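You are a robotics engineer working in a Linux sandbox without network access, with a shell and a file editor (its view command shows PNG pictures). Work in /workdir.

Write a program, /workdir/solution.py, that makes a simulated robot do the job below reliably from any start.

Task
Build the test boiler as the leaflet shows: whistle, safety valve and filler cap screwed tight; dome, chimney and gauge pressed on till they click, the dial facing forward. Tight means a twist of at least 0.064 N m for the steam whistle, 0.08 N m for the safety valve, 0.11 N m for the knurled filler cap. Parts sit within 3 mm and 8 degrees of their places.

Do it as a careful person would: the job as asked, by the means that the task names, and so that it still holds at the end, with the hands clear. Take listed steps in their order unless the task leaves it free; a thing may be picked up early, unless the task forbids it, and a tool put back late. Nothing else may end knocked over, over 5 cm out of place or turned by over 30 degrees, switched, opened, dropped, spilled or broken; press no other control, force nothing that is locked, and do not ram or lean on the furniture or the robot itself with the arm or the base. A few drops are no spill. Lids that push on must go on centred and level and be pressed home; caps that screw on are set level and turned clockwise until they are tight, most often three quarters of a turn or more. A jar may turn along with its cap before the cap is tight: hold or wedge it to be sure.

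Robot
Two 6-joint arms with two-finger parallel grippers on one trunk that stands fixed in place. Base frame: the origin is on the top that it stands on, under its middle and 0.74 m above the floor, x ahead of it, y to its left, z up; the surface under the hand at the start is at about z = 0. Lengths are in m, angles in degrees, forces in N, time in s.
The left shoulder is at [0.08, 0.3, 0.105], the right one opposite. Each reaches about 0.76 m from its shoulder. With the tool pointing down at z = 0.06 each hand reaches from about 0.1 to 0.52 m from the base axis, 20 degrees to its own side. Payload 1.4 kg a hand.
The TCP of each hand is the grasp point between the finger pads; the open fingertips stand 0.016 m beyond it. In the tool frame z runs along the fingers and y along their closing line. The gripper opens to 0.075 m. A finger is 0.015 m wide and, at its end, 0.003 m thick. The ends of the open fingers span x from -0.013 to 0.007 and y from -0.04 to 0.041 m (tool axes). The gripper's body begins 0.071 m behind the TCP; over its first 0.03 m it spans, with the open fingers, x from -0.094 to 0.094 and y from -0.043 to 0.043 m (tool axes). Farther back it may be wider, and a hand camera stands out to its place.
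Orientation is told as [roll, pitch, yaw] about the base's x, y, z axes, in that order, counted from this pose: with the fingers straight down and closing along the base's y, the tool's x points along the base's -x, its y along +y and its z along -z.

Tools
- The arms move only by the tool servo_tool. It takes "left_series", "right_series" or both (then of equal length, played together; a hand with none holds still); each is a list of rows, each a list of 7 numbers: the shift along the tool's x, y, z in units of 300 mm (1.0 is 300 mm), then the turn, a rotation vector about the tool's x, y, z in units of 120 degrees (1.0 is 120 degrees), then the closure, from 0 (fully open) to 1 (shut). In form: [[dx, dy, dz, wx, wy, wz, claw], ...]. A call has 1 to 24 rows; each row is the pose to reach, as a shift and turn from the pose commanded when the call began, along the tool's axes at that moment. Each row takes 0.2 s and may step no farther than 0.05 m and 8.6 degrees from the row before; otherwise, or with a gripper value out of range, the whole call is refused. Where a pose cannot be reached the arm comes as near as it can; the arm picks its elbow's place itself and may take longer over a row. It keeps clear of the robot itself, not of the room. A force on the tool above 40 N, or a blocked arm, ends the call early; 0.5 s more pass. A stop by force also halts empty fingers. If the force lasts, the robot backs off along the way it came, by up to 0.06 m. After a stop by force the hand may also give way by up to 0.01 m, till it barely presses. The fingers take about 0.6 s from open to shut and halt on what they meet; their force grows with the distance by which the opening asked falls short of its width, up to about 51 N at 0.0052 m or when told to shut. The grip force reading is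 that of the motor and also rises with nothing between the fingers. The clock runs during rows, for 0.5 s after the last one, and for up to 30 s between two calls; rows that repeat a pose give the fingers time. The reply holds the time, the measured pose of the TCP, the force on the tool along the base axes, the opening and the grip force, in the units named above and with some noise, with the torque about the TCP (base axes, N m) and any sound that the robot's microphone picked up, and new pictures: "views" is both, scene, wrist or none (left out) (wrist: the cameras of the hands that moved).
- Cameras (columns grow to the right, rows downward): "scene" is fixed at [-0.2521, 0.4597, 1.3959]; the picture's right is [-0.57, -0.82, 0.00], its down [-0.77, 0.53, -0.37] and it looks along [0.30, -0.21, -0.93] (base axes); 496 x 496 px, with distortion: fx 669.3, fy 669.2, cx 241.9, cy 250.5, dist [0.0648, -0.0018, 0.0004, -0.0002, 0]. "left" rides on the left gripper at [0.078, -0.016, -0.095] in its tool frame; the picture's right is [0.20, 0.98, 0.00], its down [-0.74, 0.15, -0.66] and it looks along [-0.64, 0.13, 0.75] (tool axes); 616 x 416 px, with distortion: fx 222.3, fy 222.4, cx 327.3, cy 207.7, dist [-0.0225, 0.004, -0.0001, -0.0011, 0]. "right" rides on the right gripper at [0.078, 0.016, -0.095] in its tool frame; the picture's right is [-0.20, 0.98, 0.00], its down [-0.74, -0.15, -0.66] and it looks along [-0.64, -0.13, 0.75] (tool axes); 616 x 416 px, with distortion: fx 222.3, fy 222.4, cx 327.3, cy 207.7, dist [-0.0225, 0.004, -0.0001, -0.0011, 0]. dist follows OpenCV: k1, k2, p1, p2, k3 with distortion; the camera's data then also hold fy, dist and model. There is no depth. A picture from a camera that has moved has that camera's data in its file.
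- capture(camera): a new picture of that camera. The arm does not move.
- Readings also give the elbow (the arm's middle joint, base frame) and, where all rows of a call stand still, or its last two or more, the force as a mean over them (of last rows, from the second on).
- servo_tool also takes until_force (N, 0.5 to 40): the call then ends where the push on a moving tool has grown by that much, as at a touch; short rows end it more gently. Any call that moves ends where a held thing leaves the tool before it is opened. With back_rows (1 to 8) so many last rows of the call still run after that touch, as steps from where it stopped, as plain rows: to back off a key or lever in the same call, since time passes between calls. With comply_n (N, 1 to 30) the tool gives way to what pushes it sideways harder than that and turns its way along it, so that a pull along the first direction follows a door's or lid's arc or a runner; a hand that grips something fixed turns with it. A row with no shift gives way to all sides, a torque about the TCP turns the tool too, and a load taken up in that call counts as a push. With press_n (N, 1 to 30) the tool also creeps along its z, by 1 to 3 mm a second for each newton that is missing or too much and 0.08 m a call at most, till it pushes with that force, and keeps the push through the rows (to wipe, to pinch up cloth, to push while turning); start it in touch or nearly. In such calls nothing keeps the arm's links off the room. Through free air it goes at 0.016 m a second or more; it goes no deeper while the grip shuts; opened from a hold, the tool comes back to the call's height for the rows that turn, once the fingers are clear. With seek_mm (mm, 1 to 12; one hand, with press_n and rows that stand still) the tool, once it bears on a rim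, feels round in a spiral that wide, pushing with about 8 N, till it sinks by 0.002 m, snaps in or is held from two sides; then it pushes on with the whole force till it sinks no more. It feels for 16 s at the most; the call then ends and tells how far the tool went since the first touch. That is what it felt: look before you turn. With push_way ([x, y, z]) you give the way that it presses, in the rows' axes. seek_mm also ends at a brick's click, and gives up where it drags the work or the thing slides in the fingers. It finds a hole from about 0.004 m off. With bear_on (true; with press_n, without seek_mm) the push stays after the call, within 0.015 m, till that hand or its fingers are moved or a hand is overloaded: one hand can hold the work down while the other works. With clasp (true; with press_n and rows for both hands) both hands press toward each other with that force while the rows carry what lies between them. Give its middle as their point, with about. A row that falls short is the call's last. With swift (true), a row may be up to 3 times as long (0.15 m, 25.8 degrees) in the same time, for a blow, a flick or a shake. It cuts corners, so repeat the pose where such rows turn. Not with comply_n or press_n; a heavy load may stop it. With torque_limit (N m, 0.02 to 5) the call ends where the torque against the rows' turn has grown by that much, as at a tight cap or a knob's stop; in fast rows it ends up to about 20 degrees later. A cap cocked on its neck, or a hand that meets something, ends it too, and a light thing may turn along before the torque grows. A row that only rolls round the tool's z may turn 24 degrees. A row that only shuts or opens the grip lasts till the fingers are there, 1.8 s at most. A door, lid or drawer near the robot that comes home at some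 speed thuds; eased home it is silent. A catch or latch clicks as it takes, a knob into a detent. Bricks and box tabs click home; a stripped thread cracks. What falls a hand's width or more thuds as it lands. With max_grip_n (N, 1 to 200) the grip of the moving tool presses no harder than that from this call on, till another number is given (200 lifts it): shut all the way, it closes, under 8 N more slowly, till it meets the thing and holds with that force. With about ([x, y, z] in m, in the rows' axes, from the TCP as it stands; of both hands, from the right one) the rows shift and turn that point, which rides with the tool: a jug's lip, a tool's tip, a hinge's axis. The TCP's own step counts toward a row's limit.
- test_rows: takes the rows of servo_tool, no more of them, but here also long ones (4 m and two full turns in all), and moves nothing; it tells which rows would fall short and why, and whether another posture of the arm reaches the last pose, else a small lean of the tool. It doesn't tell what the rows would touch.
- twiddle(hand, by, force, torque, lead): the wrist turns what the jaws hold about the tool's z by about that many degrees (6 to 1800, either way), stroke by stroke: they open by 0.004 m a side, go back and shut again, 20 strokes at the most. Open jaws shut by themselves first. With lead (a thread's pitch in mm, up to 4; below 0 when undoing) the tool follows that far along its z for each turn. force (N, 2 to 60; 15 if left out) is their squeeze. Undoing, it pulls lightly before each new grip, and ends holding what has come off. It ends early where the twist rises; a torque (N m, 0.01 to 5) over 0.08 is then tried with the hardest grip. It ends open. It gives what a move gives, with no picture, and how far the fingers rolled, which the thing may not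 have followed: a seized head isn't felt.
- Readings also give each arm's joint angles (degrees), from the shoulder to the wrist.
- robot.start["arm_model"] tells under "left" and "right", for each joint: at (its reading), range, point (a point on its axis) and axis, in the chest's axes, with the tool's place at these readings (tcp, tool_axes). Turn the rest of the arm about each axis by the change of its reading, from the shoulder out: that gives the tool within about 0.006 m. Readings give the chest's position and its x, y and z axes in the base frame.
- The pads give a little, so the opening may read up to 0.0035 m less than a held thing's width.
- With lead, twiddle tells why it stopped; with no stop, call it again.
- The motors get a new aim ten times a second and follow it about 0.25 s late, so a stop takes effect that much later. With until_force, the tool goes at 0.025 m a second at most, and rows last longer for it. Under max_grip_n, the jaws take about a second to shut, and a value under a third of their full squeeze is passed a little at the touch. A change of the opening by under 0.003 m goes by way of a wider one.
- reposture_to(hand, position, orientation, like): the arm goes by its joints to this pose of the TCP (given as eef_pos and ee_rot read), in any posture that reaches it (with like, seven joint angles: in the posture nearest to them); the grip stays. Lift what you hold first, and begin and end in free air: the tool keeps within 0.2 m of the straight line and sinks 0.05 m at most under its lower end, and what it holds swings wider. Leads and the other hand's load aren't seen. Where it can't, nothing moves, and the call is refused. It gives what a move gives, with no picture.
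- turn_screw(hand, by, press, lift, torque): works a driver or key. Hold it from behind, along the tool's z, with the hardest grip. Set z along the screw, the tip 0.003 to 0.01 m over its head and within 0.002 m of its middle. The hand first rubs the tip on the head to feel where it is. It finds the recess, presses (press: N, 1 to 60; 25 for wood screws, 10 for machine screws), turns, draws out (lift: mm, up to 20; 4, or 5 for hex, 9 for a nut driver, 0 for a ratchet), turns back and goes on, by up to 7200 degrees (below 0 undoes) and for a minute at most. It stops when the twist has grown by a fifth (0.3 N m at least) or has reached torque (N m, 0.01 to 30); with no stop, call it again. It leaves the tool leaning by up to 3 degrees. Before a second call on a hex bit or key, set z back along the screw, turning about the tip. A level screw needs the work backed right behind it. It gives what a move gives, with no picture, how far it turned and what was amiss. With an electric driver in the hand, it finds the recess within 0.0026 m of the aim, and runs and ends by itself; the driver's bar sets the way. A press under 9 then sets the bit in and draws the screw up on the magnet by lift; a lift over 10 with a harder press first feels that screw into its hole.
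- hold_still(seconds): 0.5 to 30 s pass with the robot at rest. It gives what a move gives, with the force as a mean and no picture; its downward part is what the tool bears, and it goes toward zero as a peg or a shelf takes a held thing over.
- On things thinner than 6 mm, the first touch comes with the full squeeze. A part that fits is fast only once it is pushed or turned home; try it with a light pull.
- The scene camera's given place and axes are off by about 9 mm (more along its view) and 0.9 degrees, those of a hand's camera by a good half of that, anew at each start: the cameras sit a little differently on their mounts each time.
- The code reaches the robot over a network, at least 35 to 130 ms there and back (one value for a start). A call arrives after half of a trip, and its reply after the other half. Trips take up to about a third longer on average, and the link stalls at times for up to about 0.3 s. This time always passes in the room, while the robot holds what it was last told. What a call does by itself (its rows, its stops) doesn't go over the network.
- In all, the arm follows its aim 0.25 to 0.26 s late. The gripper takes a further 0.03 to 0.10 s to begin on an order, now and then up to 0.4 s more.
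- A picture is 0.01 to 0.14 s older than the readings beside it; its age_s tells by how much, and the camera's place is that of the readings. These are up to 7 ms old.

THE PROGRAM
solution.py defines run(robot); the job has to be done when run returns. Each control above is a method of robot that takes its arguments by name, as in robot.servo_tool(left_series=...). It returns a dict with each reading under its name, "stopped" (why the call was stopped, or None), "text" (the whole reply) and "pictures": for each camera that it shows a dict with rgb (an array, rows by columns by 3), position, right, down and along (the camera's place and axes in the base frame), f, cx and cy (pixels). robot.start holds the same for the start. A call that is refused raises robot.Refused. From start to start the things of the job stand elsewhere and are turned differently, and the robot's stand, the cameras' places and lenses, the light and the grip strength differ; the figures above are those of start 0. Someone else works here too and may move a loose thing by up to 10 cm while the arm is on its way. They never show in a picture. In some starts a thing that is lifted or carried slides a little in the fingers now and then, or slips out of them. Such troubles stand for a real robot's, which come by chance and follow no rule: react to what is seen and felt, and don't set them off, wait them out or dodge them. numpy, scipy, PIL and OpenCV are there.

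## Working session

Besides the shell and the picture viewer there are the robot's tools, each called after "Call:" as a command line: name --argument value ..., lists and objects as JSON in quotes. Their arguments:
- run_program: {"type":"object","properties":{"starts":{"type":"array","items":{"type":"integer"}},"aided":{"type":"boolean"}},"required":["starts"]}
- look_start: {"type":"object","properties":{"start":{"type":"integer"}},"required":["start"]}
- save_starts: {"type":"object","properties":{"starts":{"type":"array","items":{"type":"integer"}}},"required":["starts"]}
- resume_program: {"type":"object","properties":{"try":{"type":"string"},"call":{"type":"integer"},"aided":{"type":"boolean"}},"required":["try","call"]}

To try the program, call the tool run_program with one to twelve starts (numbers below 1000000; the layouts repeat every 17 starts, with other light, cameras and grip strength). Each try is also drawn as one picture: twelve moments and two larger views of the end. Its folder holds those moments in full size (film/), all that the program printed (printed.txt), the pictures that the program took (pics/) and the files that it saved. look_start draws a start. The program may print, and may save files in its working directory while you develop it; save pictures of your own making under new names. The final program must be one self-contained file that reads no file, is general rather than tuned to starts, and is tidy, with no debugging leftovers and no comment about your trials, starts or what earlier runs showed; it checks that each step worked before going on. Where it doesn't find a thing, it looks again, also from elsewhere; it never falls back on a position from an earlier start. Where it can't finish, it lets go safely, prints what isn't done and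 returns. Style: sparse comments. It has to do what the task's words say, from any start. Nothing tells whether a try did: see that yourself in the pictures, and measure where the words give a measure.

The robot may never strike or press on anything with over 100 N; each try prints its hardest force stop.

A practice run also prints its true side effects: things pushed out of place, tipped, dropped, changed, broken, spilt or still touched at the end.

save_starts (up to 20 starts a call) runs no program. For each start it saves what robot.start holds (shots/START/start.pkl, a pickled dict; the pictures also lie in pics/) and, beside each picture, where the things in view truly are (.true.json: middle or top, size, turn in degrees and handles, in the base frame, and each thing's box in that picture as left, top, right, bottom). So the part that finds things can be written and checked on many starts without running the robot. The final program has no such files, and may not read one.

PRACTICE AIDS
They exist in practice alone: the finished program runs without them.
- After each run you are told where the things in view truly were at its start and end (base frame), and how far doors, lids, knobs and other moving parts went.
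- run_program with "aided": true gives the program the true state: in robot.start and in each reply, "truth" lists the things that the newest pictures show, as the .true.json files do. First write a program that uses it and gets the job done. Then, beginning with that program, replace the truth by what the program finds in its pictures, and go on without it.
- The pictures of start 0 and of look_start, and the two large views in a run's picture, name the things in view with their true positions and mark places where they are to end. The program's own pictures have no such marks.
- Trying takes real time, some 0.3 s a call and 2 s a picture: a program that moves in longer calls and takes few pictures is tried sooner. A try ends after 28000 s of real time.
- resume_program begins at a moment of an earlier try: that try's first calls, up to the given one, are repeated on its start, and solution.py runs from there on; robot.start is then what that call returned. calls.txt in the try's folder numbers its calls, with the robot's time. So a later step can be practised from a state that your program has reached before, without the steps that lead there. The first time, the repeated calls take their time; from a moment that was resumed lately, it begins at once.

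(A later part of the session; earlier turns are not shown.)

```bash
cd /workdir && cat src/c_world.py src/d_arm.py
```

```text
# ---------------------------------------------------------------- what is known

def doubts(doubt, frame=EYE):
    """Covariance of a thing's pose from deviations along the axes of a frame that rides on it."""
    G = adjoint(frame) * doubt
    return G @ G.T


class Swell:
    """How much too large a thing's model is, which makes the thing seem farther off."""

    def __init__(self, world):
        self.value, self.slot = 0., world.enter(self, [.007])

    def nudge(self, error):
        self.value += error[0]


class Thing:
    """A rigid thing whose pose is held relative to a parent: an arm, another thing, or the room."""

    def __init__(self, world, name, T, doubt, parent=None, ground='table'):
        self.world, self.name, self.shape, self.hull = world, name, SHAPES.get(name), HULLS.get(name)
        self.local, self.parent, self.ground = T, parent, ground
        self.slot, self.swell = world.enter(self, doubt), Swell(world)
        self.jolt, self.steady = None, False

    @property
    def pose(self):
        return self.parent.pose @ self.local if self.parent else self.local

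    def jacobian(self):
        A = adjoint(inv(self.local)) @ self.parent.jacobian() if self.parent else np.zeros((6, len(self.world.cov)))
        A[:, self.slot] += np.eye(6)
        return A

    def nudge(self, error):
        self.local = self.local @ twist(error)

    def spin(self, yaw):
        """Turns the thing's own frame about its z, with its doubts."""
        F = np.eye(len(self.world.cov))
        F[self.slot, self.slot] = adjoint(turn(z=-yaw))
        self.local, self.world.cov = self.local @ turn(z=yaw), F @ self.world.cov @ F.T

    def loosen(self, doubt, frame=EYE):
        self.world.cov[self.slot, self.slot] += doubts(doubt, frame)

    def forget(self, T, doubt, parent=None):
        self.local, self.parent = T, parent
        self.world.cov[self.slot] = self.world.cov[:, self.slot] = 0
        self.loosen(doubt)

    def attach(self, parent):
        self.local, A = self.world.relation(parent, self)
        F = np.eye(len(self.world.cov))
        F[self.slot] = A
        self.world.cov, self.parent = F @ self.world.cov @ F.T, parent


class World:
    def __init__(self):
        self.cov, self.members, self.things = np.zeros((0, 0)), [], {}

    def enter(self, member, doubt):
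        n = len(self.cov)
        self.cov = np.pad(self.cov, (0, len(doubt)))
        self.cov[n:, n:] = np.diag(np.square(doubt))
        self.members.append(member)
        return slice(n, len(self.cov))

    @staticmethod
    def relation(frame, thing):
        """Pose of a thing in another's frame (None: the room), and how it depends on the filter's errors."""
        if frame is None:
            return thing.pose, thing.jacobian()
        T = inv(frame.pose) @ thing.pose
        return T, thing.jacobian() - adjoint(inv(T)) @ frame.jacobian()

    def sighting(self, camera, thing):
        """Like relation, for the pose at which the thing's model would look as the thing does."""
        T, A = self.relation(camera, thing)
        ray = thing.shape.bounds.mean(0) - inv(T)[:3, 3]
        A[:3, thing.swell.slot] += ray[:, None]
        return T @ shift(*ray * thing.swell.value), A

    def nudge(self, error):
        for member in self.members:
            member.nudge(error[member.slot])

    def measure(self, A, residual, noise):
        gain = self.cov @ A.T @ np.linalg.inv(A @ self.cov @ A.T + np.diag(np.square(noise)))
        self.nudge(gain @ residual)
        self.shrink(gain @ A @ self.cov)

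    def shrink(self, amount):
        self.cov = self.cov - (amount + amount.T) / 2

    def assume(self, frame, thing, T, noise, point=EYE):
        """Takes in that a point of the thing lies at T in the frame; infinite noise leaves that freedom alone."""
        now, A = self.relation(frame, thing)
        known = np.isfinite(noise)
        self.measure((adjoint(inv(point)) @ A)[known], between(now @ point, T)[known], noise[known])

    def match(self, picture, camera, thing, extras, jolt=None):
        """Fits a thing in a picture; with a jolt, as if it had that much more doubt."""
        T, A = self.sighting(camera, thing)
        view = inv(camera.pose)
        others = [(t.shape, view @ t.pose) for t in self.things.values() if t is not thing] + list(extras)
        middle = shift(*thing.shape.bounds.mean(0))
        ray = unit(inv(T @ middle)[:3, 3]) * .5 * MM * (1 + .04 / norm(np.ptp(thing.shape.bounds, axis=0)))
        floor = adjoint(middle) @ np.c_[np.diag(spread(.12, .08)), np.r_[ray, 0, 0, 0]]
        cov = A @ self.cov @ A.T + floor @ floor.T + (0 if jolt is None else jolt)
        fit = track(lambda at: Outline(picture, thing.shape, at, others, thing.ground), T, cov)
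        fit.cov, fit.jolt, fit.good = cov, jolt, fit.score > (.17 if jolt is None else .25) and fit.surprise < 6
        return fit

    def accept(self, camera, thing, fit):
        if fit.jolt is not None:
            self.cov[thing.slot, thing.slot] += fit.jolt
        T, A = self.sighting(camera, thing)
        link = self.cov @ A.T
        gain = link @ np.linalg.inv(fit.cov)
        goal = T @ twist(A @ gain @ between(T, fit.T))
        self.nudge(gain @ between(T, fit.T))
        self.nudge(gain @ between(self.sighting(camera, thing)[0], goal))
        self.shrink(link @ fit.info @ np.linalg.inv(np.eye(6) + fit.cov @ fit.info) @ link.T)

    def spot(self, picture, camera, thing, extras=()):
        """Takes in where a picture shows a thing: near its known place, or else after the jolt that it may have had."""
        fit = self.match(picture, camera, thing, extras)
        fit.jolted = False
        if thing.jolt is not None:
            wide = self.match(picture, camera, thing, extras, thing.jolt)
            fit.gain = wide.merit - fit.merit  #DBG
            if wide.good and (wide.merit > fit.merit + .07):
                wide.gain = fit.gain  #DBG
                fit, wide.jolted = wide, True
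        if fit.good and (fit.jolted or not thing.steady):
            self.accept(camera, thing, fit)
        return fit


# ---------------------------------------------------------------- arms

FULL_GAP = 75 * MM
DRAG = np.array([.55, .9, 1.1, 1.1, 1., .95]) * DEG
STIFFNESS = np.array([80, 80, 80, 10, 10, 10])
BACKLASH, SPARE = .2 * DEG, 4 * DEG
# Doubts on: joint offsets, sag, backlash, two terms of eccentricity, the base, the tool and a local remainder.
ARM_DOUBT = np.r_[[.03] * 6, [.08] * 6, [.003] * 6, [.008] * 12, spread(9, .5), spread(5, 1), spread(.7, .18)]
LOCAL = slice(42, 48)


class Chain:
    def __init__(self, start, name):
        model, chest = start['arm_model'][name], np.array(start['chest position'])
        self.real = norm(np.array(model['axis'])) > .5
        self.zero, self.limits = (np.array(model[key])[self.real] * DEG for key in ('at', 'range'))
        self.points = np.array(model['point'])[self.real] + chest
        self.axes = unit(np.array(model['axis'])[self.real])
        self.tool = pose(Rotation.from_matrix(np.array(model['tool_axes']).T).as_matrix(), model['tcp'] + chest)

    def links(self, q):
        T, frames = EYE, []
        for point, axis, angle in zip(self.points, self.axes, q - self.zero):
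            R = cv2.Rodrigues(axis * angle)[0]
            T = T @ pose(R, point - R @ point)
            frames.append(T)
        return np.array(frames)

    def forward(self, q):
        """The tool's pose and its Jacobian along the tool's own axes."""
        frames = self.links(q)
        T = frames[-1] @ self.tool
        axes = np.einsum('nij,nj->ni', frames[:, :3, :3], self.axes)
        levers = T[:3, 3] - np.einsum('nij,nj->ni', frames[:, :3, :3], self.points) - frames[:, :3, 3]
        return T, np.c_[np.cross(axes, levers) @ T[:3, :3], axes @ T[:3, :3]].T

    def inverse(self, goal, q, margin=0.):
        """Joint angles near q that reach the goal, or None."""
        low, high = (self.limits + [margin, -margin]).T
        scale, last = np.array([1, 1, 1, .2, .2, .2]), np.inf
        for _ in range(40):
            T, J = self.forward(q)
            error, J = between(T, goal) * scale, J * scale[:, None]
            if norm(error) < 1e-5 and (low <= q).all() and (q <= high).all():
                return q
            if abs(norm(error) - last) < 1e-3 * norm(error):
                break
            last = norm(error)
            step = np.linalg.solve(J.T @ J + 1e-5 * np.eye(6), J.T @ error)
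            q = np.clip(q + step * min(1, .4 / (abs(step).max() + 1e-12)), low, high)
        return None


class Arm:
    """One arm with its hand and camera. `pose` is where the tool truly is, as far as the filter knows."""

    def __init__(self, robot, world, name):
        self.robot, self.world, self.name = robot, world, name
        self.chain, self.outward = Chain(robot.start, name), 1 if name == 'left' else -1
        self.errors = np.zeros(len(ARM_DOUBT))
        self.slot = world.enter(self, ARM_DOUBT)
        self.q = np.array(robot.start[name + '_joint angles'])[self.chain.real] * DEG
        self.slack, self.way, self.drag = np.zeros(6), np.zeros(6), DRAG.copy()
        self.drag_cov = np.tile(np.diag([.1, .2]) ** 2 * DEG ** 2, (6, 1, 1))
        self.load, self.held, self.push, self.astray, self.heard = None, 0., np.zeros(3), False, ''
        self.read(robot.start)
        self.aim, self.opening = self.q.copy(), self.gap
        self.picture = Picture(robot.start['pictures'][name])
        self.camera = Thing(world, 'camera', inv(self.chain.forward(self.q)[0]) @ self.picture.given, spread(5, .35), self)
        raised = (self.stance(0, reach, height, lean * DEG)
                  for reach in (.15, .2, .27, .36) for height, lean in ((.1, 0), (.15, 0), (.19, 15), (.24, 30)))
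        self.cruising = [q for q in map(self.posture, raised) if q is not None]

    def read(self, reply):
        R = Rotation.from_euler('xyz', reply[self.name + '_ee_rot'], degrees=True).as_matrix()
        rough = np.array(reply[self.name + '_joint angles'])[self.chain.real] * DEG
        T, J = self.chain.forward(rough)
        weight = 1 / spread(.04, .04)
        miss = between(T, pose(R, reply[self.name + '_eef_pos']) @ DOWN)
        rows = np.vstack([J * weight[:, None], np.eye(6) / (.15 * DEG)])
        q = rough + np.linalg.lstsq(rows, np.r_[miss * weight, np.zeros(6)], rcond=None)[0]
        self.drift(norm(q - self.q))
        self.reply, self.q, self.gap = reply, q, reply[self.name + '_finger_gap']
        self.force, self.moment = (np.array(reply[self.name + key]) for key in ('_wrist_force', '_moment'))
        self.heard += ''.join(line for line in reply.get('text', '').splitlines() if line.startswith('heard'))

    def drift(self, travel):
        """The local remainder of the arm's error fades as the joints move."""
        keep = np.exp(-travel / (50 * DEG))
        i = np.arange(self.slot.start, self.slot.stop)[LOCAL]
        self.errors[LOCAL] *= keep
        self.world.cov[i] *= keep
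        self.world.cov[:, i] *= keep
        self.world.cov[i, i] += (1 - keep ** 2) * ARM_DOUBT[LOCAL] ** 2

    def nudge(self, error):
        self.errors += error

    def causes(self, q, slack):
        T, J = self.chain.forward(q)
        up = T[2, :3]
        return np.array([np.ones(6), up @ J[:3] + np.cross([-.044, 0, -.15], up) @ J[3:], slack, np.sin(q), np.cos(q)])

    def bent(self, q, slack):
        T, J = self.chain.forward(q + (self.errors[:30].reshape(5, 6) * self.causes(q, slack)).sum(0))
        return twist(self.errors[30:36]) @ T @ twist(self.errors[36:42] + self.errors[LOCAL]), J

    @property
    def pose(self):
        return self.bent(self.q, self.slack)[0]

    def jacobian(self):
        T, J = self.bent(self.q, self.slack)
        A = np.zeros((6, len(self.world.cov)))
        A[:, self.slot] = np.hstack([*(J * c for c in self.causes(self.q, self.slack)), adjoint(inv(T)), np.eye(6), np.eye(6)])
        return A

    def solve(self, goal, q, slack=None, margin=1.5 * DEG):
        """Joint readings near q at which the tool truly is at the goal, or None."""
        for leeway in (-10 * DEG, -10 * DEG, margin):
            flaw = inv(self.bent(q, self.slack if slack is None else slack)[0]) @ self.chain.forward(q)[0]
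            q = self.chain.inverse(goal @ flaw, q, leeway)
            if q is None:
                break
        return q

    def posture(self, goal, spare=SPARE):
        """Joint readings for a goal anywhere, with some travel to spare, or None."""
        away = goal[:3, 3] + [-.044, 0, -.15] @ goal[:3, :3].T - self.chain.points[0]
        bearing = np.arctan2(away[1], away[0])
        side = np.sign(self.chain.axes[0, 2])
        q = np.array([side * bearing, 10 * DEG, 110 * DEG, 60 * DEG, 90 * DEG, side * wrap(bearing - heading(goal))])
        return self.solve(goal, q, np.zeros(6), spare) if abs(q[5]) < 135 * DEG and norm(away) < .62 else None

    def need(self, goal, near=None):
        q = self.solve(goal, self.q if near is None else near, np.zeros(6))
        if q is None:
            raise Trouble(f'the {self.name} arm cannot reach its goal')
        return q

    def line(self, goals, pace=1.):
        """Joint path along straight lines through the goals; it may cut corners that are out of reach."""
        here, path = self.pose, [self.q]
        for goal in goals:
            step = between(here, goal)
            count = int(max(norm(step[:3]) / .03, norm(step[3:]) / (6 * DEG)) / pace) + 1
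            for k in range(1, count + 1):
                q = self.solve(here @ twist(step * k / count), path[-1])
                path += [] if q is None else [q]
            here = goal
        if q is None:
            raise Trouble(f'the {self.name} arm cannot reach its goal')
        return path[1:]

    def series(self, aims):
        origin, claw = self.chain.forward(self.aim)[0], float(np.clip(1 - self.opening / FULL_GAP, 0, 1))
        rows = [np.zeros(6)]
        for aim in aims:
            row = between(origin, self.chain.forward(aim)[0])
            if norm(row[3:] - rows[-1][3:]) > np.pi:
                row[3:] -= 2 * np.pi * unit(row[3:])
            rows.append(row)
        return {self.name + '_series': [[*map(float, row / spread(300, 120)), claw] for row in rows[1:]]}

    def allows(self, path):
        """Asks the robot whether it would follow the path without meeting itself."""
        pick = np.unique(np.linspace(0, len(path) - 1, 24).round().astype(int))
        return 'fall short:' not in self.robot.test_rows(**self.series([path[i] for i in pick]))['text']

    def send(self, aims, **options):
        """Plays joint aims as rows, cut into allowed steps and calls."""
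        rows, waiting = [self.aim], [np.clip(aim, *(self.chain.limits + [.3 * DEG, -.3 * DEG]).T) for aim in aims]
        while waiting:
            step = between(self.chain.forward(rows[-1])[0], self.chain.forward(waiting[0])[0])
            if norm(step[:3]) < .048 and norm(step[3:]) < 8.3 * DEG:
                rows.append(waiting.pop(0))
            else:
                waiting.insert(0, (rows[-1] + waiting[0]) / 2)
        while len(rows) > 1:
            turned = np.cumsum(abs(np.diff(rows[:25], axis=0)).sum(1))
            count = 24 if np.ptp(rows[:25], axis=0).sum() < 2 else max(1, int((turned < 2).sum()))
            self.read(self.robot.servo_tool(**self.series(rows[1:count + 1]), **options))
            rows = rows[min(count, len(rows) - 1):]
            self.aim = rows[0]
            if self.reply['stopped'] or 'as far as the arm can' in self.reply['text']:
                self.lose_aim()
                dbg(self, 'STOP', extra(self.reply))  #DBG
                raise Stopped(f'the {self.name} arm was stopped')
            if self.load and self.gap < self.held - 5 * MM:
                raise Stopped(f'the {self.load.name} has slipped')

    def lose_aim(self):
        self.aim, self.astray = self.q.copy(), True
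        self.drag_cov[:, 0, :] = self.drag_cov[:, :, 0] = 0
        self.drag_cov[:, 0, 0] = (3 * self.drag) ** 2

    def strain(self, q):
        """How far the joints must be led to give the force `push` at the load."""
        if not self.push.any():
            return np.zeros(6)
        T, J = self.bent(q, self.slack)
        force, point = self.push @ T[:3, :3], apply(self.load.local, self.load.shape.bounds.mean(0))
        return (force @ J[:3] + np.cross(point, force) @ J[3:]) / STIFFNESS

    def drive(self, path, rest=2, free=True):
        """Follows a joint path, leading each joint by its friction; free moves also teach that friction."""
        q, slack, aims = self.q, self.slack, []
        lead, way = .6 * np.clip(self.aim - self.strain(q) - q, -self.drag, self.drag), np.zeros(6)
        for target in path:
            moving = abs(target - q) > .02 * DEG
            way = np.where(moving, np.sign(target - q), way)
            lead = np.where(moving, way * self.drag, lead)
            slack = np.clip(slack + (target - q) * moving / BACKLASH, -1, 1)
            q = np.where(moving, target, q)
            aims.append(q + lead + self.strain(q))
        before = self.q
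        self.send(aims + aims[-1:] * rest)
        self.slack = np.clip(self.slack + (self.q - before) / BACKLASH, -1, 1) if len(path) == 1 else slack
        if free:
            self.learn(way, way != 0, norm(self.q - before), .25 * DEG)

    def learn(self, way, moved, travel, noise):
        """Updates each joint's friction, and the aim that the motors are taken to hold."""
        self.aim, lag = self.aim.copy(), self.aim - self.strain(self.q) - self.q
        for j, cov in enumerate(self.drag_cov):
            cov += np.eye(2) * (.025 * DEG + .002 * travel) ** 2
            if moved[j]:
                h = np.array([1, -way[j]])
                gain = cov @ h / (h @ cov @ h + noise ** 2)
                offset, more = gain * (way[j] * self.drag[j] - lag[j])
                self.aim[j] += offset
                self.drag[j] = np.clip(self.drag[j] + more, .5 * DRAG[j], 2 * DRAG[j])
                cov -= np.outer(gain, h @ cov)

    def dither(self, q):
        """Rocks the joints about q with a fading swing, which leaves them there in spite of their friction."""
        J = self.chain.forward(q)[1]
        sways = [np.array([1, a, b, c, d, 1]) * self.drag for a in (1, -1) for b in (1, -1) for c in (1, -1) for d in (1, -1)]
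        sway = min(sways, key=lambda s: norm(J[:3] @ s))
        swings = np.repeat(np.linspace(1.7, .3, 11) * (-1) ** np.arange(11), 2)
        middle = q + self.strain(q)
        self.send([middle + swing * sway for swing in swings] + [middle])
        self.slack, self.astray = np.zeros(6), False
        self.learn(np.zeros(6), np.ones(6), 0, .07 * DEG)

    def follow(self, path, free=True):
        last = path[-2] if len(path) > 1 else self.q
        if abs(path[-1] - last).max() > 1.5 * DEG:
            path = [*path[:-1], last + .8 * (path[-1] - last), path[-1]]
        self.drive(path, free=free)

    def move(self, *goals, pace=1., free=True):
        self.follow(self.line(goals, pace), free)

    def miss(self, goal):
        error = between(self.pose, goal)
        return max(norm(error[:3]), norm(error[3:]) * .06)

    def settle(self, goal, within):
        if self.miss(goal) > 3 * MM:
            self.move(goal)
        if self.miss(goal) > within:
            self.dither(self.need(goal))

    def grip(self, opening, force=200):
        self.opening = opening
        self.send([self.aim] * 3, max_grip_n=force)

    def fingers(self):
        return Shape(finger_solids(self.gap / MM))

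    def calibrate(self):
        """Finds the camera's place on the hand from the fingers in its picture."""
        self.picture.hidden[305:] = True
        fingers = Thing(self.world, 'fingers', EYE, spread(.1, .05), self)
        fingers.shape = self.fingers()
        return self.world.spot(self.picture, self.camera, fingers)

    def look(self, *things):
        """Takes a picture and fits these things in it, the largest first."""
        self.picture = Picture(self.robot.capture(camera=self.name)['pictures'][self.name])
        self.picture.hidden[305:] = True
        self.extras = [(self.fingers(), inv(self.camera.local))]
        return [self.spot(thing) for thing in things]

    def spot(self, thing):
        return self.world.spot(self.picture, self.camera, thing, self.extras)

    def orient(self, thing):
        """Finds which way a fitting's hexagon faces in the last picture."""
        start, yaws, scores = thing.local, np.arange(6) * 10 * DEG, []
        for yaw in yaws:
            thing.local = start @ turn(z=yaw)
            scores.append(self.world.match(self.picture, self.camera, thing, self.extras).score)
        thing.local = start
        thing.spin(np.angle(np.exp(6j * yaws) @ scores) / 6)
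        dbg(self, 'orient', np.array(scores), vec(between(start, thing.local))[5])  #DBG

    def stance(self, bearing, reach, height, lean=0.):
        """A tool pose over the table, told from the arm's foot; with lean the fingers point outward."""
        return shift(*self.chain.points[0, :2]) @ turn(z=bearing) @ shift(reach, 0, height) @ turn(y=-lean) @ DOWN
```

```bash
cd /workdir && cat src/e_space.py src/f_parts.py
```

```text
# ---------------------------------------------------------------- free space

PALM = skin([box('', (-94, 40), (-43, 43), (-71, -130)), box('', (40, 96), (-43, 43), (-78, -130))], 16)
# The left hand as balls (x, y, z, radius), for keeping clear of the robot itself.
BALLS = np.array([[85, -20, -142, 17], [-34, -5, -177, 33], [-53, 25, -59, 39], [-69, -40, -66, 25], [4, 41, -1, 3],
                  [3, -38, 3, 5], [-4, 52, -62, 14], [-8, -40, -57, 24]]) * MM
MAST = np.array([[.021, 0, 0], [-.072, 0, .3]])
SELF_MARGIN, WAY_MARGIN = 8 * MM, 16 * MM
SIDESTEPS = [twist(sign * step) for step in np.diag(spread((5, 2, 5), 3))[:5] for sign in (1, -1)]


def gap_to_rod(points, a, b):
    t = np.clip((points - a) @ (b - a) / ((b - a) @ (b - a)), 0, 1)
    return norm(points - a - t[:, None] * (b - a))


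class Space:
    """The room that a hand has, at one opening and with what it carries, among the things as they now stand."""

    def __init__(self, arm, gap, load=None, without=(), extra=()):
        self.arm = arm
        self.cloud = np.vstack([skin(finger_solids(gap / MM), 7), PALM])
        if load:
            self.cloud = np.vstack([self.cloud, apply(load.local, load.hull.points[::4])])
        things = [(t.hull, t.pose) for t in arm.world.things.values() if t is not load and t not in without]
        self.blocks = [(hull, inv(T)) for hull, T in things + list(extra)]
        self.balls = BALLS[:, :3] * [1, arm.outward, 1]
        self.checked = {}

    def own_room(self, q):
        chain = self.arm.chain
        links = chain.links(q)
        balls, foot = apply(links[-1] @ chain.tool, self.balls), chain.points[0] * [1, 1, 0]
        rods = ((apply(links[0], chain.points[1]), apply(links[1], chain.points[2]), .05), (*MAST, .032),
                (foot + [0, -.073, .042], foot + [0, .073, .042], .045))
        return min((gap_to_rod(balls, a, b) - r - BALLS[:, 3]).min() for a, b, r in rods)

    def room_at(self, T):
        cloud = apply(T, self.cloud)
        room = min(cloud[:, 2].min(), .04)
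        for hull, back in self.blocks:
            points = apply(back, cloud)
            near = ((points > hull.bounds[0] - room) & (points < hull.bounds[1] + room)).all(1)
            if near.any():
                room = min(room, hull.distance(points[near]).min())
        return room

    def room(self, q):
        if q is None or self.own_room(q) < SELF_MARGIN:
            return -1.
        return self.room_at(self.arm.bent(q, np.zeros(6))[0])

    def leg(self, a, b):
        step = between(self.arm.chain.forward(a)[0], self.arm.chain.forward(b)[0])
        count = int(max(norm(step[:3]) / .025, norm(step[3:]) / (6 * DEG), abs(b - a).max() / (6 * DEG))) + 1
        return [a + (b - a) * k / count for k in range(1, count + 1)]

    def passable(self, path, ends):
        """Near its ends a way may be as tight as they are; farther off it must keep the full margin."""
        for q in path:
            T = self.arm.bent(q, np.zeros(6))[0]
            far = [norm(T[:3, 3] - at) for at, _, _ in ends]
            if self.own_room(q) < min(SELF_MARGIN, *(own + .05 * d - MM for d, (_, _, own) in zip(far, ends))):
                return False
            if self.room_at(T) < min(WAY_MARGIN, *(room + .15 * d - MM for d, (_, room, _) in zip(far, ends))):
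                return False
        return True

    def end(self, q):
        T = self.arm.bent(q, np.zeros(6))[0]
        return T[:3, 3], self.room_at(T), self.own_room(q)

    def exit(self, start, q, wanted=20 * MM):
        """Tool poses that lead from a tight place out to free room, straight up if that will do, and the joints there."""
        least, own = min(self.room_at(start), 4 * MM) - MM, min(self.own_room(q), SELF_MARGIN) - MM
        spare = min(SPARE, abs(q[:, None] - self.arm.chain.limits).min() - .3 * DEG)
        queue, seen, best, best_room = [(0., 0, [start], q)], set(), ([start], q), -np.inf
        while queue and len(seen) < 600 and best_room < wanted:
            _, _, path, q = heapq.heappop(queue)
            T = path[-1]
            key = tuple((between(start, T) / spread((3, 1.5, 3), 2)).round())
            if key in seen:
                continue
            seen.add(key)
            room = self.room_at(T)
            q = self.arm.solve(T, q, np.zeros(6), spare) if room > least else None
            if q is None or self.own_room(q) < own:
                continue
            if room > best_room + .5 * MM:
                best, best_room = (path, q), room
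            for k, U in enumerate([above(T, 5 * MM)] + [T @ step for step in SIDESTEPS]):
                aside = norm((U - start)[:2, 3]) + .06 * norm(between(start, U)[3:])
                heapq.heappush(queue, (.3 * aside - U[2, 3] - 2 * room, 20 * len(seen) + k, path + [U], q))
        return best

    def route(self, goal):
        """A clear joint path from where the arm is, straight or by way of raised postures."""
        arm, start = self.arm, self.arm.q
        ends, known = [self.end(start), self.end(goal)], {}

        def clear(a, b):
            key = a.tobytes() + b.tobytes()
            if key not in known:
                known[key] = self.passable([a + (b - a) * t for t in fractions(2 * len(self.leg(a, b)))], ends)
            return known[key]

        def raised(t):
            middle = start + (goal - start) * t
            return [np.r_[middle[0], q[1:5], middle[5]] for q in arm.cruising]

        ways = [[]] + [[v] for t in (0, .25, .5, .75, 1) for v in raised(t)]
        ways += [[v, w] for v in raised(0) for w in raised(1)]
        ways.sort(key=lambda way: norm(np.diff([start, *way, goal], axis=0) * [1, 1, 1, .6, .6, .3]).sum())
        for way in ways:
            legs = list(zip([start, *way], [*way, goal]))
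            if all(clear(a, b) for a, b in legs):
                path = [q for a, b in legs for q in self.leg(a, b) + [b]][:-1]
                if arm.allows(path):
                    return path
        raise Trouble(f'the {arm.name} arm finds no way to its goal')


def fractions(count):
    """Even steps from 0 to 1, in an order that meets an obstacle early."""
    return sorted(np.arange(1, count + 1) / count, key=lambda t: (t * count * .618034) % 1)


# ---------------------------------------------------------------- the parts and how to hold them

FINGER_TIP = 16 * MM
ALL_ROUND = range(0, 360, 15)
ANY = np.inf


def above(T, height):
    return shift(z=height) @ T


def level(T):
    return shift(*T[:3, 3]) @ turn(z=heading(T))


class Side:
    """A way to close the jaws on a part: their yaw, its width there, and whether they set it upright and turn it."""

    def __init__(self, yaw, width, rights=True, turns=True):
        self.yaw, self.width, self.rights = yaw * DEG, width * MM, rights
        self.play = spread((ANY, .3, ANY), (.4 if rights else ANY, ANY, .4 if turns else ANY))


class Part:
    """Where a part belongs, how deep it engages, and the ways to hold it."""

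    def __init__(self, name, base, seat, depth, hold, sides, spins, leans=(0, 10, -10, 20, -20, 30), banks=(0,),
                 bite=7, force=200, weight=0., torque=None, clicks=False):
        self.name, self.base, self.seat, self.depth = name, base, shift(*np.array(seat) * MM), depth * MM
        self.spins, self.force, self.weight, self.torque, self.clicks = spins, force, weight, torque, clicks
        self.round, self.release = len(spins) > 2, (10 if torque else 7) * MM
        self.tilts = sorted(((lean, bank) for lean in leans for bank in banks), key=norm)
        self.hold, self.bite, self.sides = hold, bite * MM, sides

    def contact(self, side, bank):
        return shift(z=self.hold * MM) @ turn(z=side.yaw) @ turn(x=bank * DEG) @ DOWN


def both(yaw, width, **more):
    return [Side(yaw, width, **more), Side(yaw + 180, width, **more)]


def fitting(name, hold, width, **more):
    sides = [Side(yaw, width, turns=False) for yaw in ALL_ROUND]
    return Part(name, 'barrel', (STUDS[name][0], 0, BUSH_Z - .3), STUD_Z - BUSH_Z + .3, hold, sides, ALL_ROUND, **more)


PARTS = [
    Part('burner', 'firebox', (WORKS_X, 0, PLATE_Z), 4.6, 14.5, both(90, 54) + both(0, 30), (0, 180), force=25),
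    Part('barrel', 'firebox', (WORKS_X, 0, CRADLE_Z), 6.8, 37.2, both(0, 56, rights=False), (0,), (0, 10, -10, 20, -20),
         (0, 10, -10, 18, -18), bite=11, weight=6.),
    fitting('whistle', 20, 12, leans=(0,), torque=.064),
    fitting('valve', 20, 14, leans=(0,), torque=.08),
    fitting('cap', 15, 22, leans=(0,), torque=.11),
    fitting('dome', 13, 29.6, clicks=True),
    fitting('chimney', 22, 21.6, clicks=True),
    Part('gauge', 'firebox', (*POST_AT, COLLAR_Z), 8, 29.1, both(0, 12) + both(90, 31, rights=False), (0,),
         banks=(0, 12, -12, 24, -24, 30, -30), bite=5, clicks=True)]


class Plan:
    def __init__(self, arm, side, contact, grasp, spin):
        self.arm, self.side, self.contact, self.grasp, self.spin = arm, side, contact, grasp, spin


def ease(space, goals, enough):
    """From 0 to 1, how freely the hand stands at all of the goals; 0 if it cannot."""
    worst = 1.
    for goal in goals:
        q = space.arm.posture(goal)
        if q is None:
            return 0.
        limits = space.arm.chain.limits
        worst = min(worst, (space.own_room(q) - SELF_MARGIN) / .02, (space.room_at(goal) - 1.5 * MM) / enough,
                    min(q[5] - limits[5, 0], limits[5, 1] - q[5]) / (25 * DEG))
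        if worst < -.2:
            return 0.
    return worst if worst > .1 else .1 * np.exp(10 * (worst - .1))


def opening_for(width):
    return min(width + 18 * MM, FULL_GAP)


def choose(arms, part, thing, seat):
    """The easiest way to take the thing and set it on the seat with one grasp, or None."""
    best, best_value, spaces = None, 0., {}

    def space(arm, gap, *without):
        key = arm.name, gap
        if key not in spaces:
            spaces[key] = Space(arm, gap, without=[thing])
        return spaces[key]

    for lean, bank in part.tilts:
        worth = 1 / (1 + np.hypot(lean, bank) / 25)
        for arm in arms:
            setting = {}
            for side in part.sides:
                if bank and side.rights:
                    continue
                contact, width = part.contact(side, bank), side.width
                grasp = contact @ turn(y=lean * DEG) @ shift(z=part.bite - FINGER_TIP)
                if worth <= best_value:
                    return best
                at = level(thing.pose) @ grasp
                taking = ease(space(arm, opening_for(width)), [at, above(at, 15 * MM)], 8 * MM)
                if taking * worth <= best_value:
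                    continue
                for spin in part.spins:
                    goal = seat @ turn(z=spin * DEG) @ grasp
                    key = round(heading(goal) / DEG) % 360 if part.round else (spin, side)
                    if key not in setting:
                        turns = (-25, 25) if part.torque else (0,)
                        goals = [above(goal, part.depth + 4 * MM)] + [goal @ turn(z=t * DEG) for t in turns]
                        setting[key] = ease(space(arm, width + part.release), goals, 2 * MM if part.name == 'burner' else 6 * MM)
                    straight = 1 - .1 * abs(wrap(heading(goal) - bearing(arm, goal))) - .03 * abs(wrap(heading(at) - bearing(arm, at)))
                    value = min(taking, setting[key]) * worth * straight
                    if value > best_value:
                        best, best_value = Plan(arm, side, contact, grasp, spin * DEG), value
    return best


def bearing(arm, T):
    return np.arctan2(*(T[:3, 3] - arm.chain.points[0])[1::-1])
```

```bash
cd /workdir && cat src/h_step.py src/i_job.py
```

```text
# ---------------------------------------------------------------- one part, from where it stands to its seat

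# Where to try next after landing on the rim, along the tool's x and y: the camera is least sure along x.
PROBES = np.array([(0, 0), (0, 0), (.8, 0), (-.8, 0), (0, .7), (0, -.7), (1.5, .4), (-1.5, -.4), (-1.2, .8), (1.2, -.8)]) * MM
THREAD, LEAD = 4 * MM, MM / (2 * np.pi)
FOOT = np.array([86, 22]) * MM
SLIDE = spread((2.5, .15, 4), (.3, 4, .5))
SHOVE = spread((8, 8, .3), (.1, .1, 8))


class Step:
    def __init__(self, job, part, plan):
        self.job, self.world, self.part = job, job.world, part
        self.thing, self.base = job.things[part.name], job.things[part.base]
        self.arm, self.grasp, self.contact, self.spin = plan.arm, plan.grasp, plan.contact, plan.spin
        self.side, self.width = plan.side, plan.side.width

    def seat(self):
        return self.base.pose @ self.part.seat @ turn(z=self.spin)

    def target(self, height, aside=(0, 0)):
        """The tool's pose that puts the held thing this high over its seat."""
        tool = above(self.seat(), height) @ inv(self.thing.local)
        return shift(*(level(tool)[:2, :2] @ aside)) @ tool

    def offset(self):
        return between(self.seat(), self.thing.pose)

    def look(self):
        fits = self.arm.look(*self.job.works, self.thing)
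        dbg(self, 'look', fs(fits), 'off', vec(self.offset()), tru(self), 'hand', vec(untwist(self.thing.local @ self.grasp)) if self.arm.load else '')  #DBG
        return fits

    def approach(self, goal, look):
        """Enters a tight place by the way that leads out of it, correcting by sight."""
        arm, start = self.arm, goal()
        way, q = Space(arm, arm.gap, arm.load).exit(start, arm.need(start, arm.posture(start, 1.5 * DEG)))
        self.job.travel(arm, q)
        for stretch in (way[-2:2:-1], way[2::-1]):
            if stretch:
                look()
                arm.move(*(goal() @ inv(start) @ T for T in stretch))

    # ---- taking

    def taking(self):
        return level(self.thing.pose) @ self.grasp

    def sight(self):
        fit, = self.arm.look(self.thing)
        dbg(self, 'sight', fs([fit]), vec(between(self.arm.pose, self.taking())), tru(self))  #DBG
        if not fit.good:
            raise Trouble(f'the {self.part.name} is not where it was')

    def fetch(self):
        arm, thing = self.arm, self.thing
        arm.grip(opening_for(self.width))
        thing.jolt = doubts(SHOVE)
        self.approach(self.taking, self.sight)
        self.sight()
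        if self.part.torque:
            self.orient()
        if arm.miss(self.taking()) > 1.5 * MM:
            arm.settle(self.taking(), 1.5 * MM)
            self.sight()
        arm.grip(0, self.part.force)
        if abs(arm.gap - self.width) > 5 * MM:
            arm.grip(opening_for(self.width))
            raise Trouble(f'the {self.part.name} is not between the fingers')
        thing.attach(arm)
        arm.load, arm.held, thing.jolt = thing, arm.gap, None
        thing.loosen(np.where(self.side.play < ANY, spread(3, 2.5), spread(.3, .5)), self.contact)
        self.world.assume(arm, thing, inv(self.grasp) @ self.contact, self.side.play, self.contact)
        fits = arm.look(thing)
        dbg(self, 'held', fs(fits), vec(untwist(thing.local @ self.grasp)), tru(self), 'swell %.3f' % thing.swell.value)  #DBG
        thing.jolt, thing.steady = doubts(SLIDE, self.contact), True
        arm.push = np.array([0, 0, self.part.weight])
        self.job.leave(arm)

    def orient(self):
        before = self.thing.local
        self.arm.orient(self.thing)
        change = inv(self.thing.local) @ before
        self.grasp, self.contact = change @ self.grasp, change @ self.contact
        self.spin -= heading(change)

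    def let_go(self):
        arm, thing = self.arm, self.thing
        if arm.push.any():
            arm.push = np.zeros(3)
            arm.drive([arm.q], free=False)
        thing.attach(self.base)
        thing.loosen(spread(.5, .7))
        thing.jolt, thing.steady, thing.ground = doubts(spread(3, 3)), False, 'wood'
        arm.load = None
        arm.grip(min(self.width + self.part.release, FULL_GAP))

    def fix(self):
        """Takes in that the part sits in its seat."""
        self.thing.jolt = None
        self.thing.forget(self.part.seat @ turn(z=self.spin), spread((.4, .4, .15), (.1, .1, .2)), self.base)

    # ---- parts that lie in their seats

    def tipped(self, corner, roll, pitch, height, inside):
        """The tool's pose with one corner of the foot lowest, this far inside the lips."""
        pivot = shift(*corner * FOOT)
        tilt = pivot @ turn(x=-corner[1] * roll * DEG) @ turn(y=corner[0] * pitch * DEG) @ inv(pivot)
        return self.seat() @ shift(*(-corner * inside * MM), height * MM) @ tilt @ inv(self.thing.local)

    def tip_in(self):
        """Puts a corner in first and slides it to the lips, which then guide the rest."""
        arm, space = self.arm, Space(self.arm, self.arm.gap, without=[self.thing])
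        ways = [(np.array([x, y]), roll) for x in (1, -1) for y in (1, -1) for roll in (10, 7)]
        corner, roll = max(ways, key=lambda way: way[1] * ease(space, [self.tipped(*way, 3, z, 4) for z in (2, 16)], 6 * MM))
        dbg(self, 'corner', corner, roll)  #DBG
        self.approach(lambda: self.tipped(corner, roll, 3, 13, 4), self.look)
        self.look()
        arm.move(self.tipped(corner, roll, 3, 9, 4), self.tipped(corner, roll, 3, 3, 4), pace=.1, free=False)
        dbg(self, 'corner in', vec(self.offset()))  #DBG
        arm.move(*(self.tipped(corner, roll, pitch, 3, (-4, 4)) for pitch in (3, 0)), pace=.07, free=False)
        dbg(self, 'edge in', vec(self.offset()))  #DBG
        arm.move(self.tipped(corner, roll, 0, 3, (0, -3)), pace=.07, free=False)
        dbg(self, 'side', vec(self.offset()))  #DBG
        arm.push[:2] = 3 * corner[1] * self.seat()[:2, 1]
        arm.move(*(self.tipped(corner, 0, 0, height, 0) for height in (2, -1)), pace=.1, free=False)
        dbg(self, 'level', vec(self.offset()))  #DBG
        arm.push[:2] = 0
        arm.move(self.target(-1.5 * MM), pace=.1, free=False)

    def lay_in(self):
        depth = self.part.depth
        self.approach(lambda: self.target(depth + 4 * MM), self.look)
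        self.look()
        self.align(lambda: self.arm.need(self.target(depth + 2.5 * MM)), .5 * MM)
        self.arm.move(self.target(-1.5 * MM), pace=.05, free=False)
        dbg(self, 'lowered', vec(self.offset()))  #DBG

    def lies_home(self, slack):
        off, size = self.offset(), np.ptp(self.thing.shape.bounds, axis=0) / 2
        return norm(off[:2]) < 3 * MM + 2 * slack and off[2] + abs(off[[4, 3]]) @ size[:2] < .65 * self.part.depth + slack

    def lay(self):
        arm = self.arm
        for _ in range(3):
            self.tip_in() if self.part.name == 'barrel' else self.lay_in()
            self.look()
            if self.lies_home(MM):
                break
            arm.move(above(arm.pose, self.part.depth + 6 * MM), pace=.2, free=False)
        else:
            raise Trouble(f'the {self.part.name} does not go in')
        self.let_go()
        self.job.leave(arm)
        if not (self.look()[-1].good and self.lies_home(0)):
            raise Trouble(f'the {self.part.name} does not lie in its seat')
        self.fix()

    # ---- fittings

    def align(self, joints, within):
        """Brings the held thing to where these joint angles would have it."""
        arm = self.arm
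        for _ in range(3):
            if arm.miss(arm.bent(joints(), np.zeros(6))[0]) > 3 * MM:
                arm.follow([joints()], free=False)
            arm.dither(joints())
            self.look()
            off = between(self.thing.pose, arm.bent(joints(), np.zeros(6))[0] @ self.thing.local)
            dbg(self, 'align', vec(off))  #DBG
            if norm(off[:2]) < within:
                return

    def dip(self, aside):
        """Joint angles over and under the stud's end, which differ at the shoulder alone."""
        q = self.arm.need(self.target(self.part.depth - MM, aside))
        T, J = self.arm.bent(q, self.arm.slack)
        rise = np.eye(6)[1] / (T[2, :3] @ (J[:3, 1] + np.cross(J[3:, 1], self.thing.local[:3, 3])))
        return q + 4 * MM * rise, q - 3.5 * MM * rise

    def landed(self):
        """Takes in that the part stands on the stud's end, and lifts it off."""
        depth = self.part.depth
        self.world.assume(self.base, self.thing, above(self.part.seat @ turn(z=self.spin), depth - MM),
                          spread((ANY, ANY, .5), ANY))
        self.arm.move(self.target(depth + 3 * MM), pace=.2, free=False)

    def start_on_stud(self):
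        arm, depth = self.arm, self.part.depth
        self.approach(lambda: self.target(depth + 6 * MM), self.look)
        self.look()
        for aside in PROBES:
            self.align(lambda: self.dip(aside)[0], .35 * MM)
            over, under = self.dip(aside)
            arm.drive([arm.q + (under - over) * k / 5 for k in range(1, 6)], free=False)
            dbg(self, 'dipped', aside / MM, vec(self.offset()))  #DBG
            if self.offset()[2] < depth - 2.8 * MM:
                arm.move(self.target(THREAD - 1.5 * MM), pace=.06, free=False)
                dbg(self, 'lowered', vec(self.offset()))  #DBG
                arm.look()  #DBG
                dbg(self, 'true', tru(self))  #DBG
                if self.offset()[2] < THREAD + 1.5 * MM:
                    return
            arm.look()  #DBG
            dbg(self, 'true', tru(self))  #DBG
            self.landed()
        raise Trouble(f'the {self.part.name} does not go on its stud')

    def astride(self, yaw, height):
        """The tool's pose around the fitting as it stands on its stud."""
        return self.base.pose @ self.part.seat @ shift(z=height) @ turn(z=yaw) @ self.grasp

    def arc(self, start, end, height):
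        return [self.astride(yaw, height) for yaw in np.linspace(start, end, int(abs(end - start) / (7.5 * DEG)) + 2)[1:]]

    def sweep(self):
        """The ends of the widest stroke that the hand has room for."""
        space = Space(self.arm, self.width + self.part.release, without=[self.thing])
        ends = [self.spin, self.spin]
        for _ in range(12):
            for k, step in enumerate((-10 * DEG, 10 * DEG)):
                goals = [self.astride(ends[k] + 1.5 * step, height) for height in (0, 5 * MM)]
                if ends[1] - ends[0] < 155 * DEG and ease(space, goals, MM) > .04:
                    ends[k] += step
        return ends

    def stroke(self, angle):
        """Turns the fitting clockwise about its stud and tells the twist that is left at the end."""
        axis, start = self.base.pose @ self.part.seat, self.arm.pose
        turns = np.linspace(0, -angle, int(angle / (7.5 * DEG)) + 2)[1:]
        self.arm.move(*(axis @ shift(z=t * LEAD) @ turn(z=t) @ inv(axis) @ start for t in turns), pace=1.3, free=False)
        return self.arm.moment[2]

    def screw(self):
        """Turns stroke by stroke, till the fingers have twice slipped on it with ample twist."""
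        arm, thing = self.arm, self.thing
        self.start_on_stud()
        (low, high), yaw, turned, twists, firm = self.sweep(), self.spin, 0., [], 0
        dbg(self, 'sweep', round(low / DEG), round(yaw / DEG), round(high / DEG))  #DBG
        while firm < 2:
            if turned > 7 * 2 * np.pi:
                raise Trouble(f'the {self.part.name} does not come tight')
            height = max(THREAD - turned * LEAD, 0)
            if twists:
                yaw = min(low + 45 * DEG, high) if firm else high
                arm.move(*self.arc(low, yaw, height), pace=1.3)
                if len(twists) in (1, 2, 5):
                    fits = arm.look(*self.job.works)
                    dbg(self, 'back', fs(fits), vec(between(arm.pose, self.astride(yaw, height))), tru(self))  #DBG
                arm.settle(self.astride(yaw, height), 2 * MM)
                arm.grip(0, self.part.force)
                if abs(arm.gap - self.width) > 5 * MM:
                    raise Trouble(f'the {self.part.name} has come off its stud')
            twists.append(self.stroke(yaw - low))
            turned += yaw - low
            firm = firm + 1 if twists[-1] - min(np.median(twists[:5]), .08) > 1.6 * self.part.torque else 0
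            dbg(self, 'stroke', round(turned / DEG), arm.moment, ((arm.aim - arm.q) / DEG).round(2)[5], firm, extra(arm.reply))  #DBG
            self.let_go() if arm.load else arm.grip(self.width + self.part.release)
            thing.local = self.part.seat @ shift(z=max(THREAD - turned * LEAD, 0))
        self.job.leave(arm)
        self.fix()

    def pushes_home(self, aside):
        """Pushes ever harder till the part clicks, unless it stands on the rim."""
        arm, arm.heard = self.arm, ''
        for lead in np.arange(4, 10) * MM:
            arm.move(self.target(max(self.offset()[2] - lead - 3 * MM * (lead == 4 * MM), MM - lead), aside), pace=.06, free=False)
            dbg(self, 'press', vec(self.offset()), arm.moment, arm.heard)  #DBG
            if 'snap' in arm.heard or 'click' in arm.heard:
                return True
            if lead > 5.5 * MM and self.offset()[2] > self.part.depth - 3 * MM:
                break
        return False

    def press(self):
        arm, depth = self.arm, self.part.depth
        self.approach(lambda: self.target(depth + 5 * MM), self.look)
        self.look()
        for aside in 2 * PROBES[:7]:
            self.align(lambda: arm.need(self.target(depth + 3 * MM, aside)), .8 * MM)
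            if self.pushes_home(aside):
                self.let_go()
                self.job.leave(arm)
                self.fix()
                return
            self.landed()
        raise Trouble(f'the {self.part.name} does not click')

    def carry_out(self):
        self.fetch()
        save(self.arm.robot, (self.job, self), self.thing.name + '_held')  #DBG
        if self.part.torque:
            self.screw()
        elif self.part.clicks:
            self.press()
        else:
            self.lay()
        if self.part.name == 'barrel':
            self.job.works.append(self.thing)
        self.look()  #DBG
        truly(self.arm.robot, self.thing.name, self.base.name)  #DBG
        save(self.arm.robot, (self.job, self), self.thing.name + '_done')  #DBG


# ---------------------------------------------------------------- the job

class Job:
    def __init__(self, robot):
        self.robot, self.world = robot, World()
        self.things, self.works, self.working = self.world.things, [], None
        self.arms = [Arm(robot, self.world, name) for name in ('left', 'right')]
        for arm in self.arms:
            arm.calibrate()

    def leave(self, arm):
        """Draws the hand out to free room."""
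        for _ in range(4):
            try:
                way = Space(arm, arm.gap, arm.load).exit(arm.pose, arm.q)[0][1:]
                if way:
                    arm.move(*way, free=False)
                if arm.astray:
                    arm.dither(arm.q)
                return
            except Stopped:
                continue
        raise Trouble(f'the {arm.name} hand cannot get clear')

    def travel(self, arm, q):
        for _ in range(3):
            try:
                arm.follow(Space(arm, arm.gap, arm.load).route(q))
                dbg(arm, 'travelled', ((q - arm.q) / DEG).round(1))  #DBG
                return
            except Stopped:
                self.leave(arm)
        raise Trouble(f'the {arm.name} arm is held up on its way')

    def park(self, arm):
        self.travel(arm, arm.posture(arm.stance(60 * DEG * arm.outward, .2, .15)))

    def survey(self):
        for arm in self.arms:
            for bearing, reach in ((0, .17), (-60, .22), (60, .2)):
                self.travel(arm, arm.posture(arm.stance(bearing * DEG * arm.outward, reach, .15)))
                arm.look()

    def plan(self, part):
        plan = choose(self.arms, part, self.things[part.name], self.things[part.base].pose @ part.seat)
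        if plan is None:
            raise Trouble(f'no arm can take the {part.name} to its place')
        if self.working not in (None, plan.arm):
            self.park(self.working)
        self.working = plan.arm
        return Step(self, part, plan)
```

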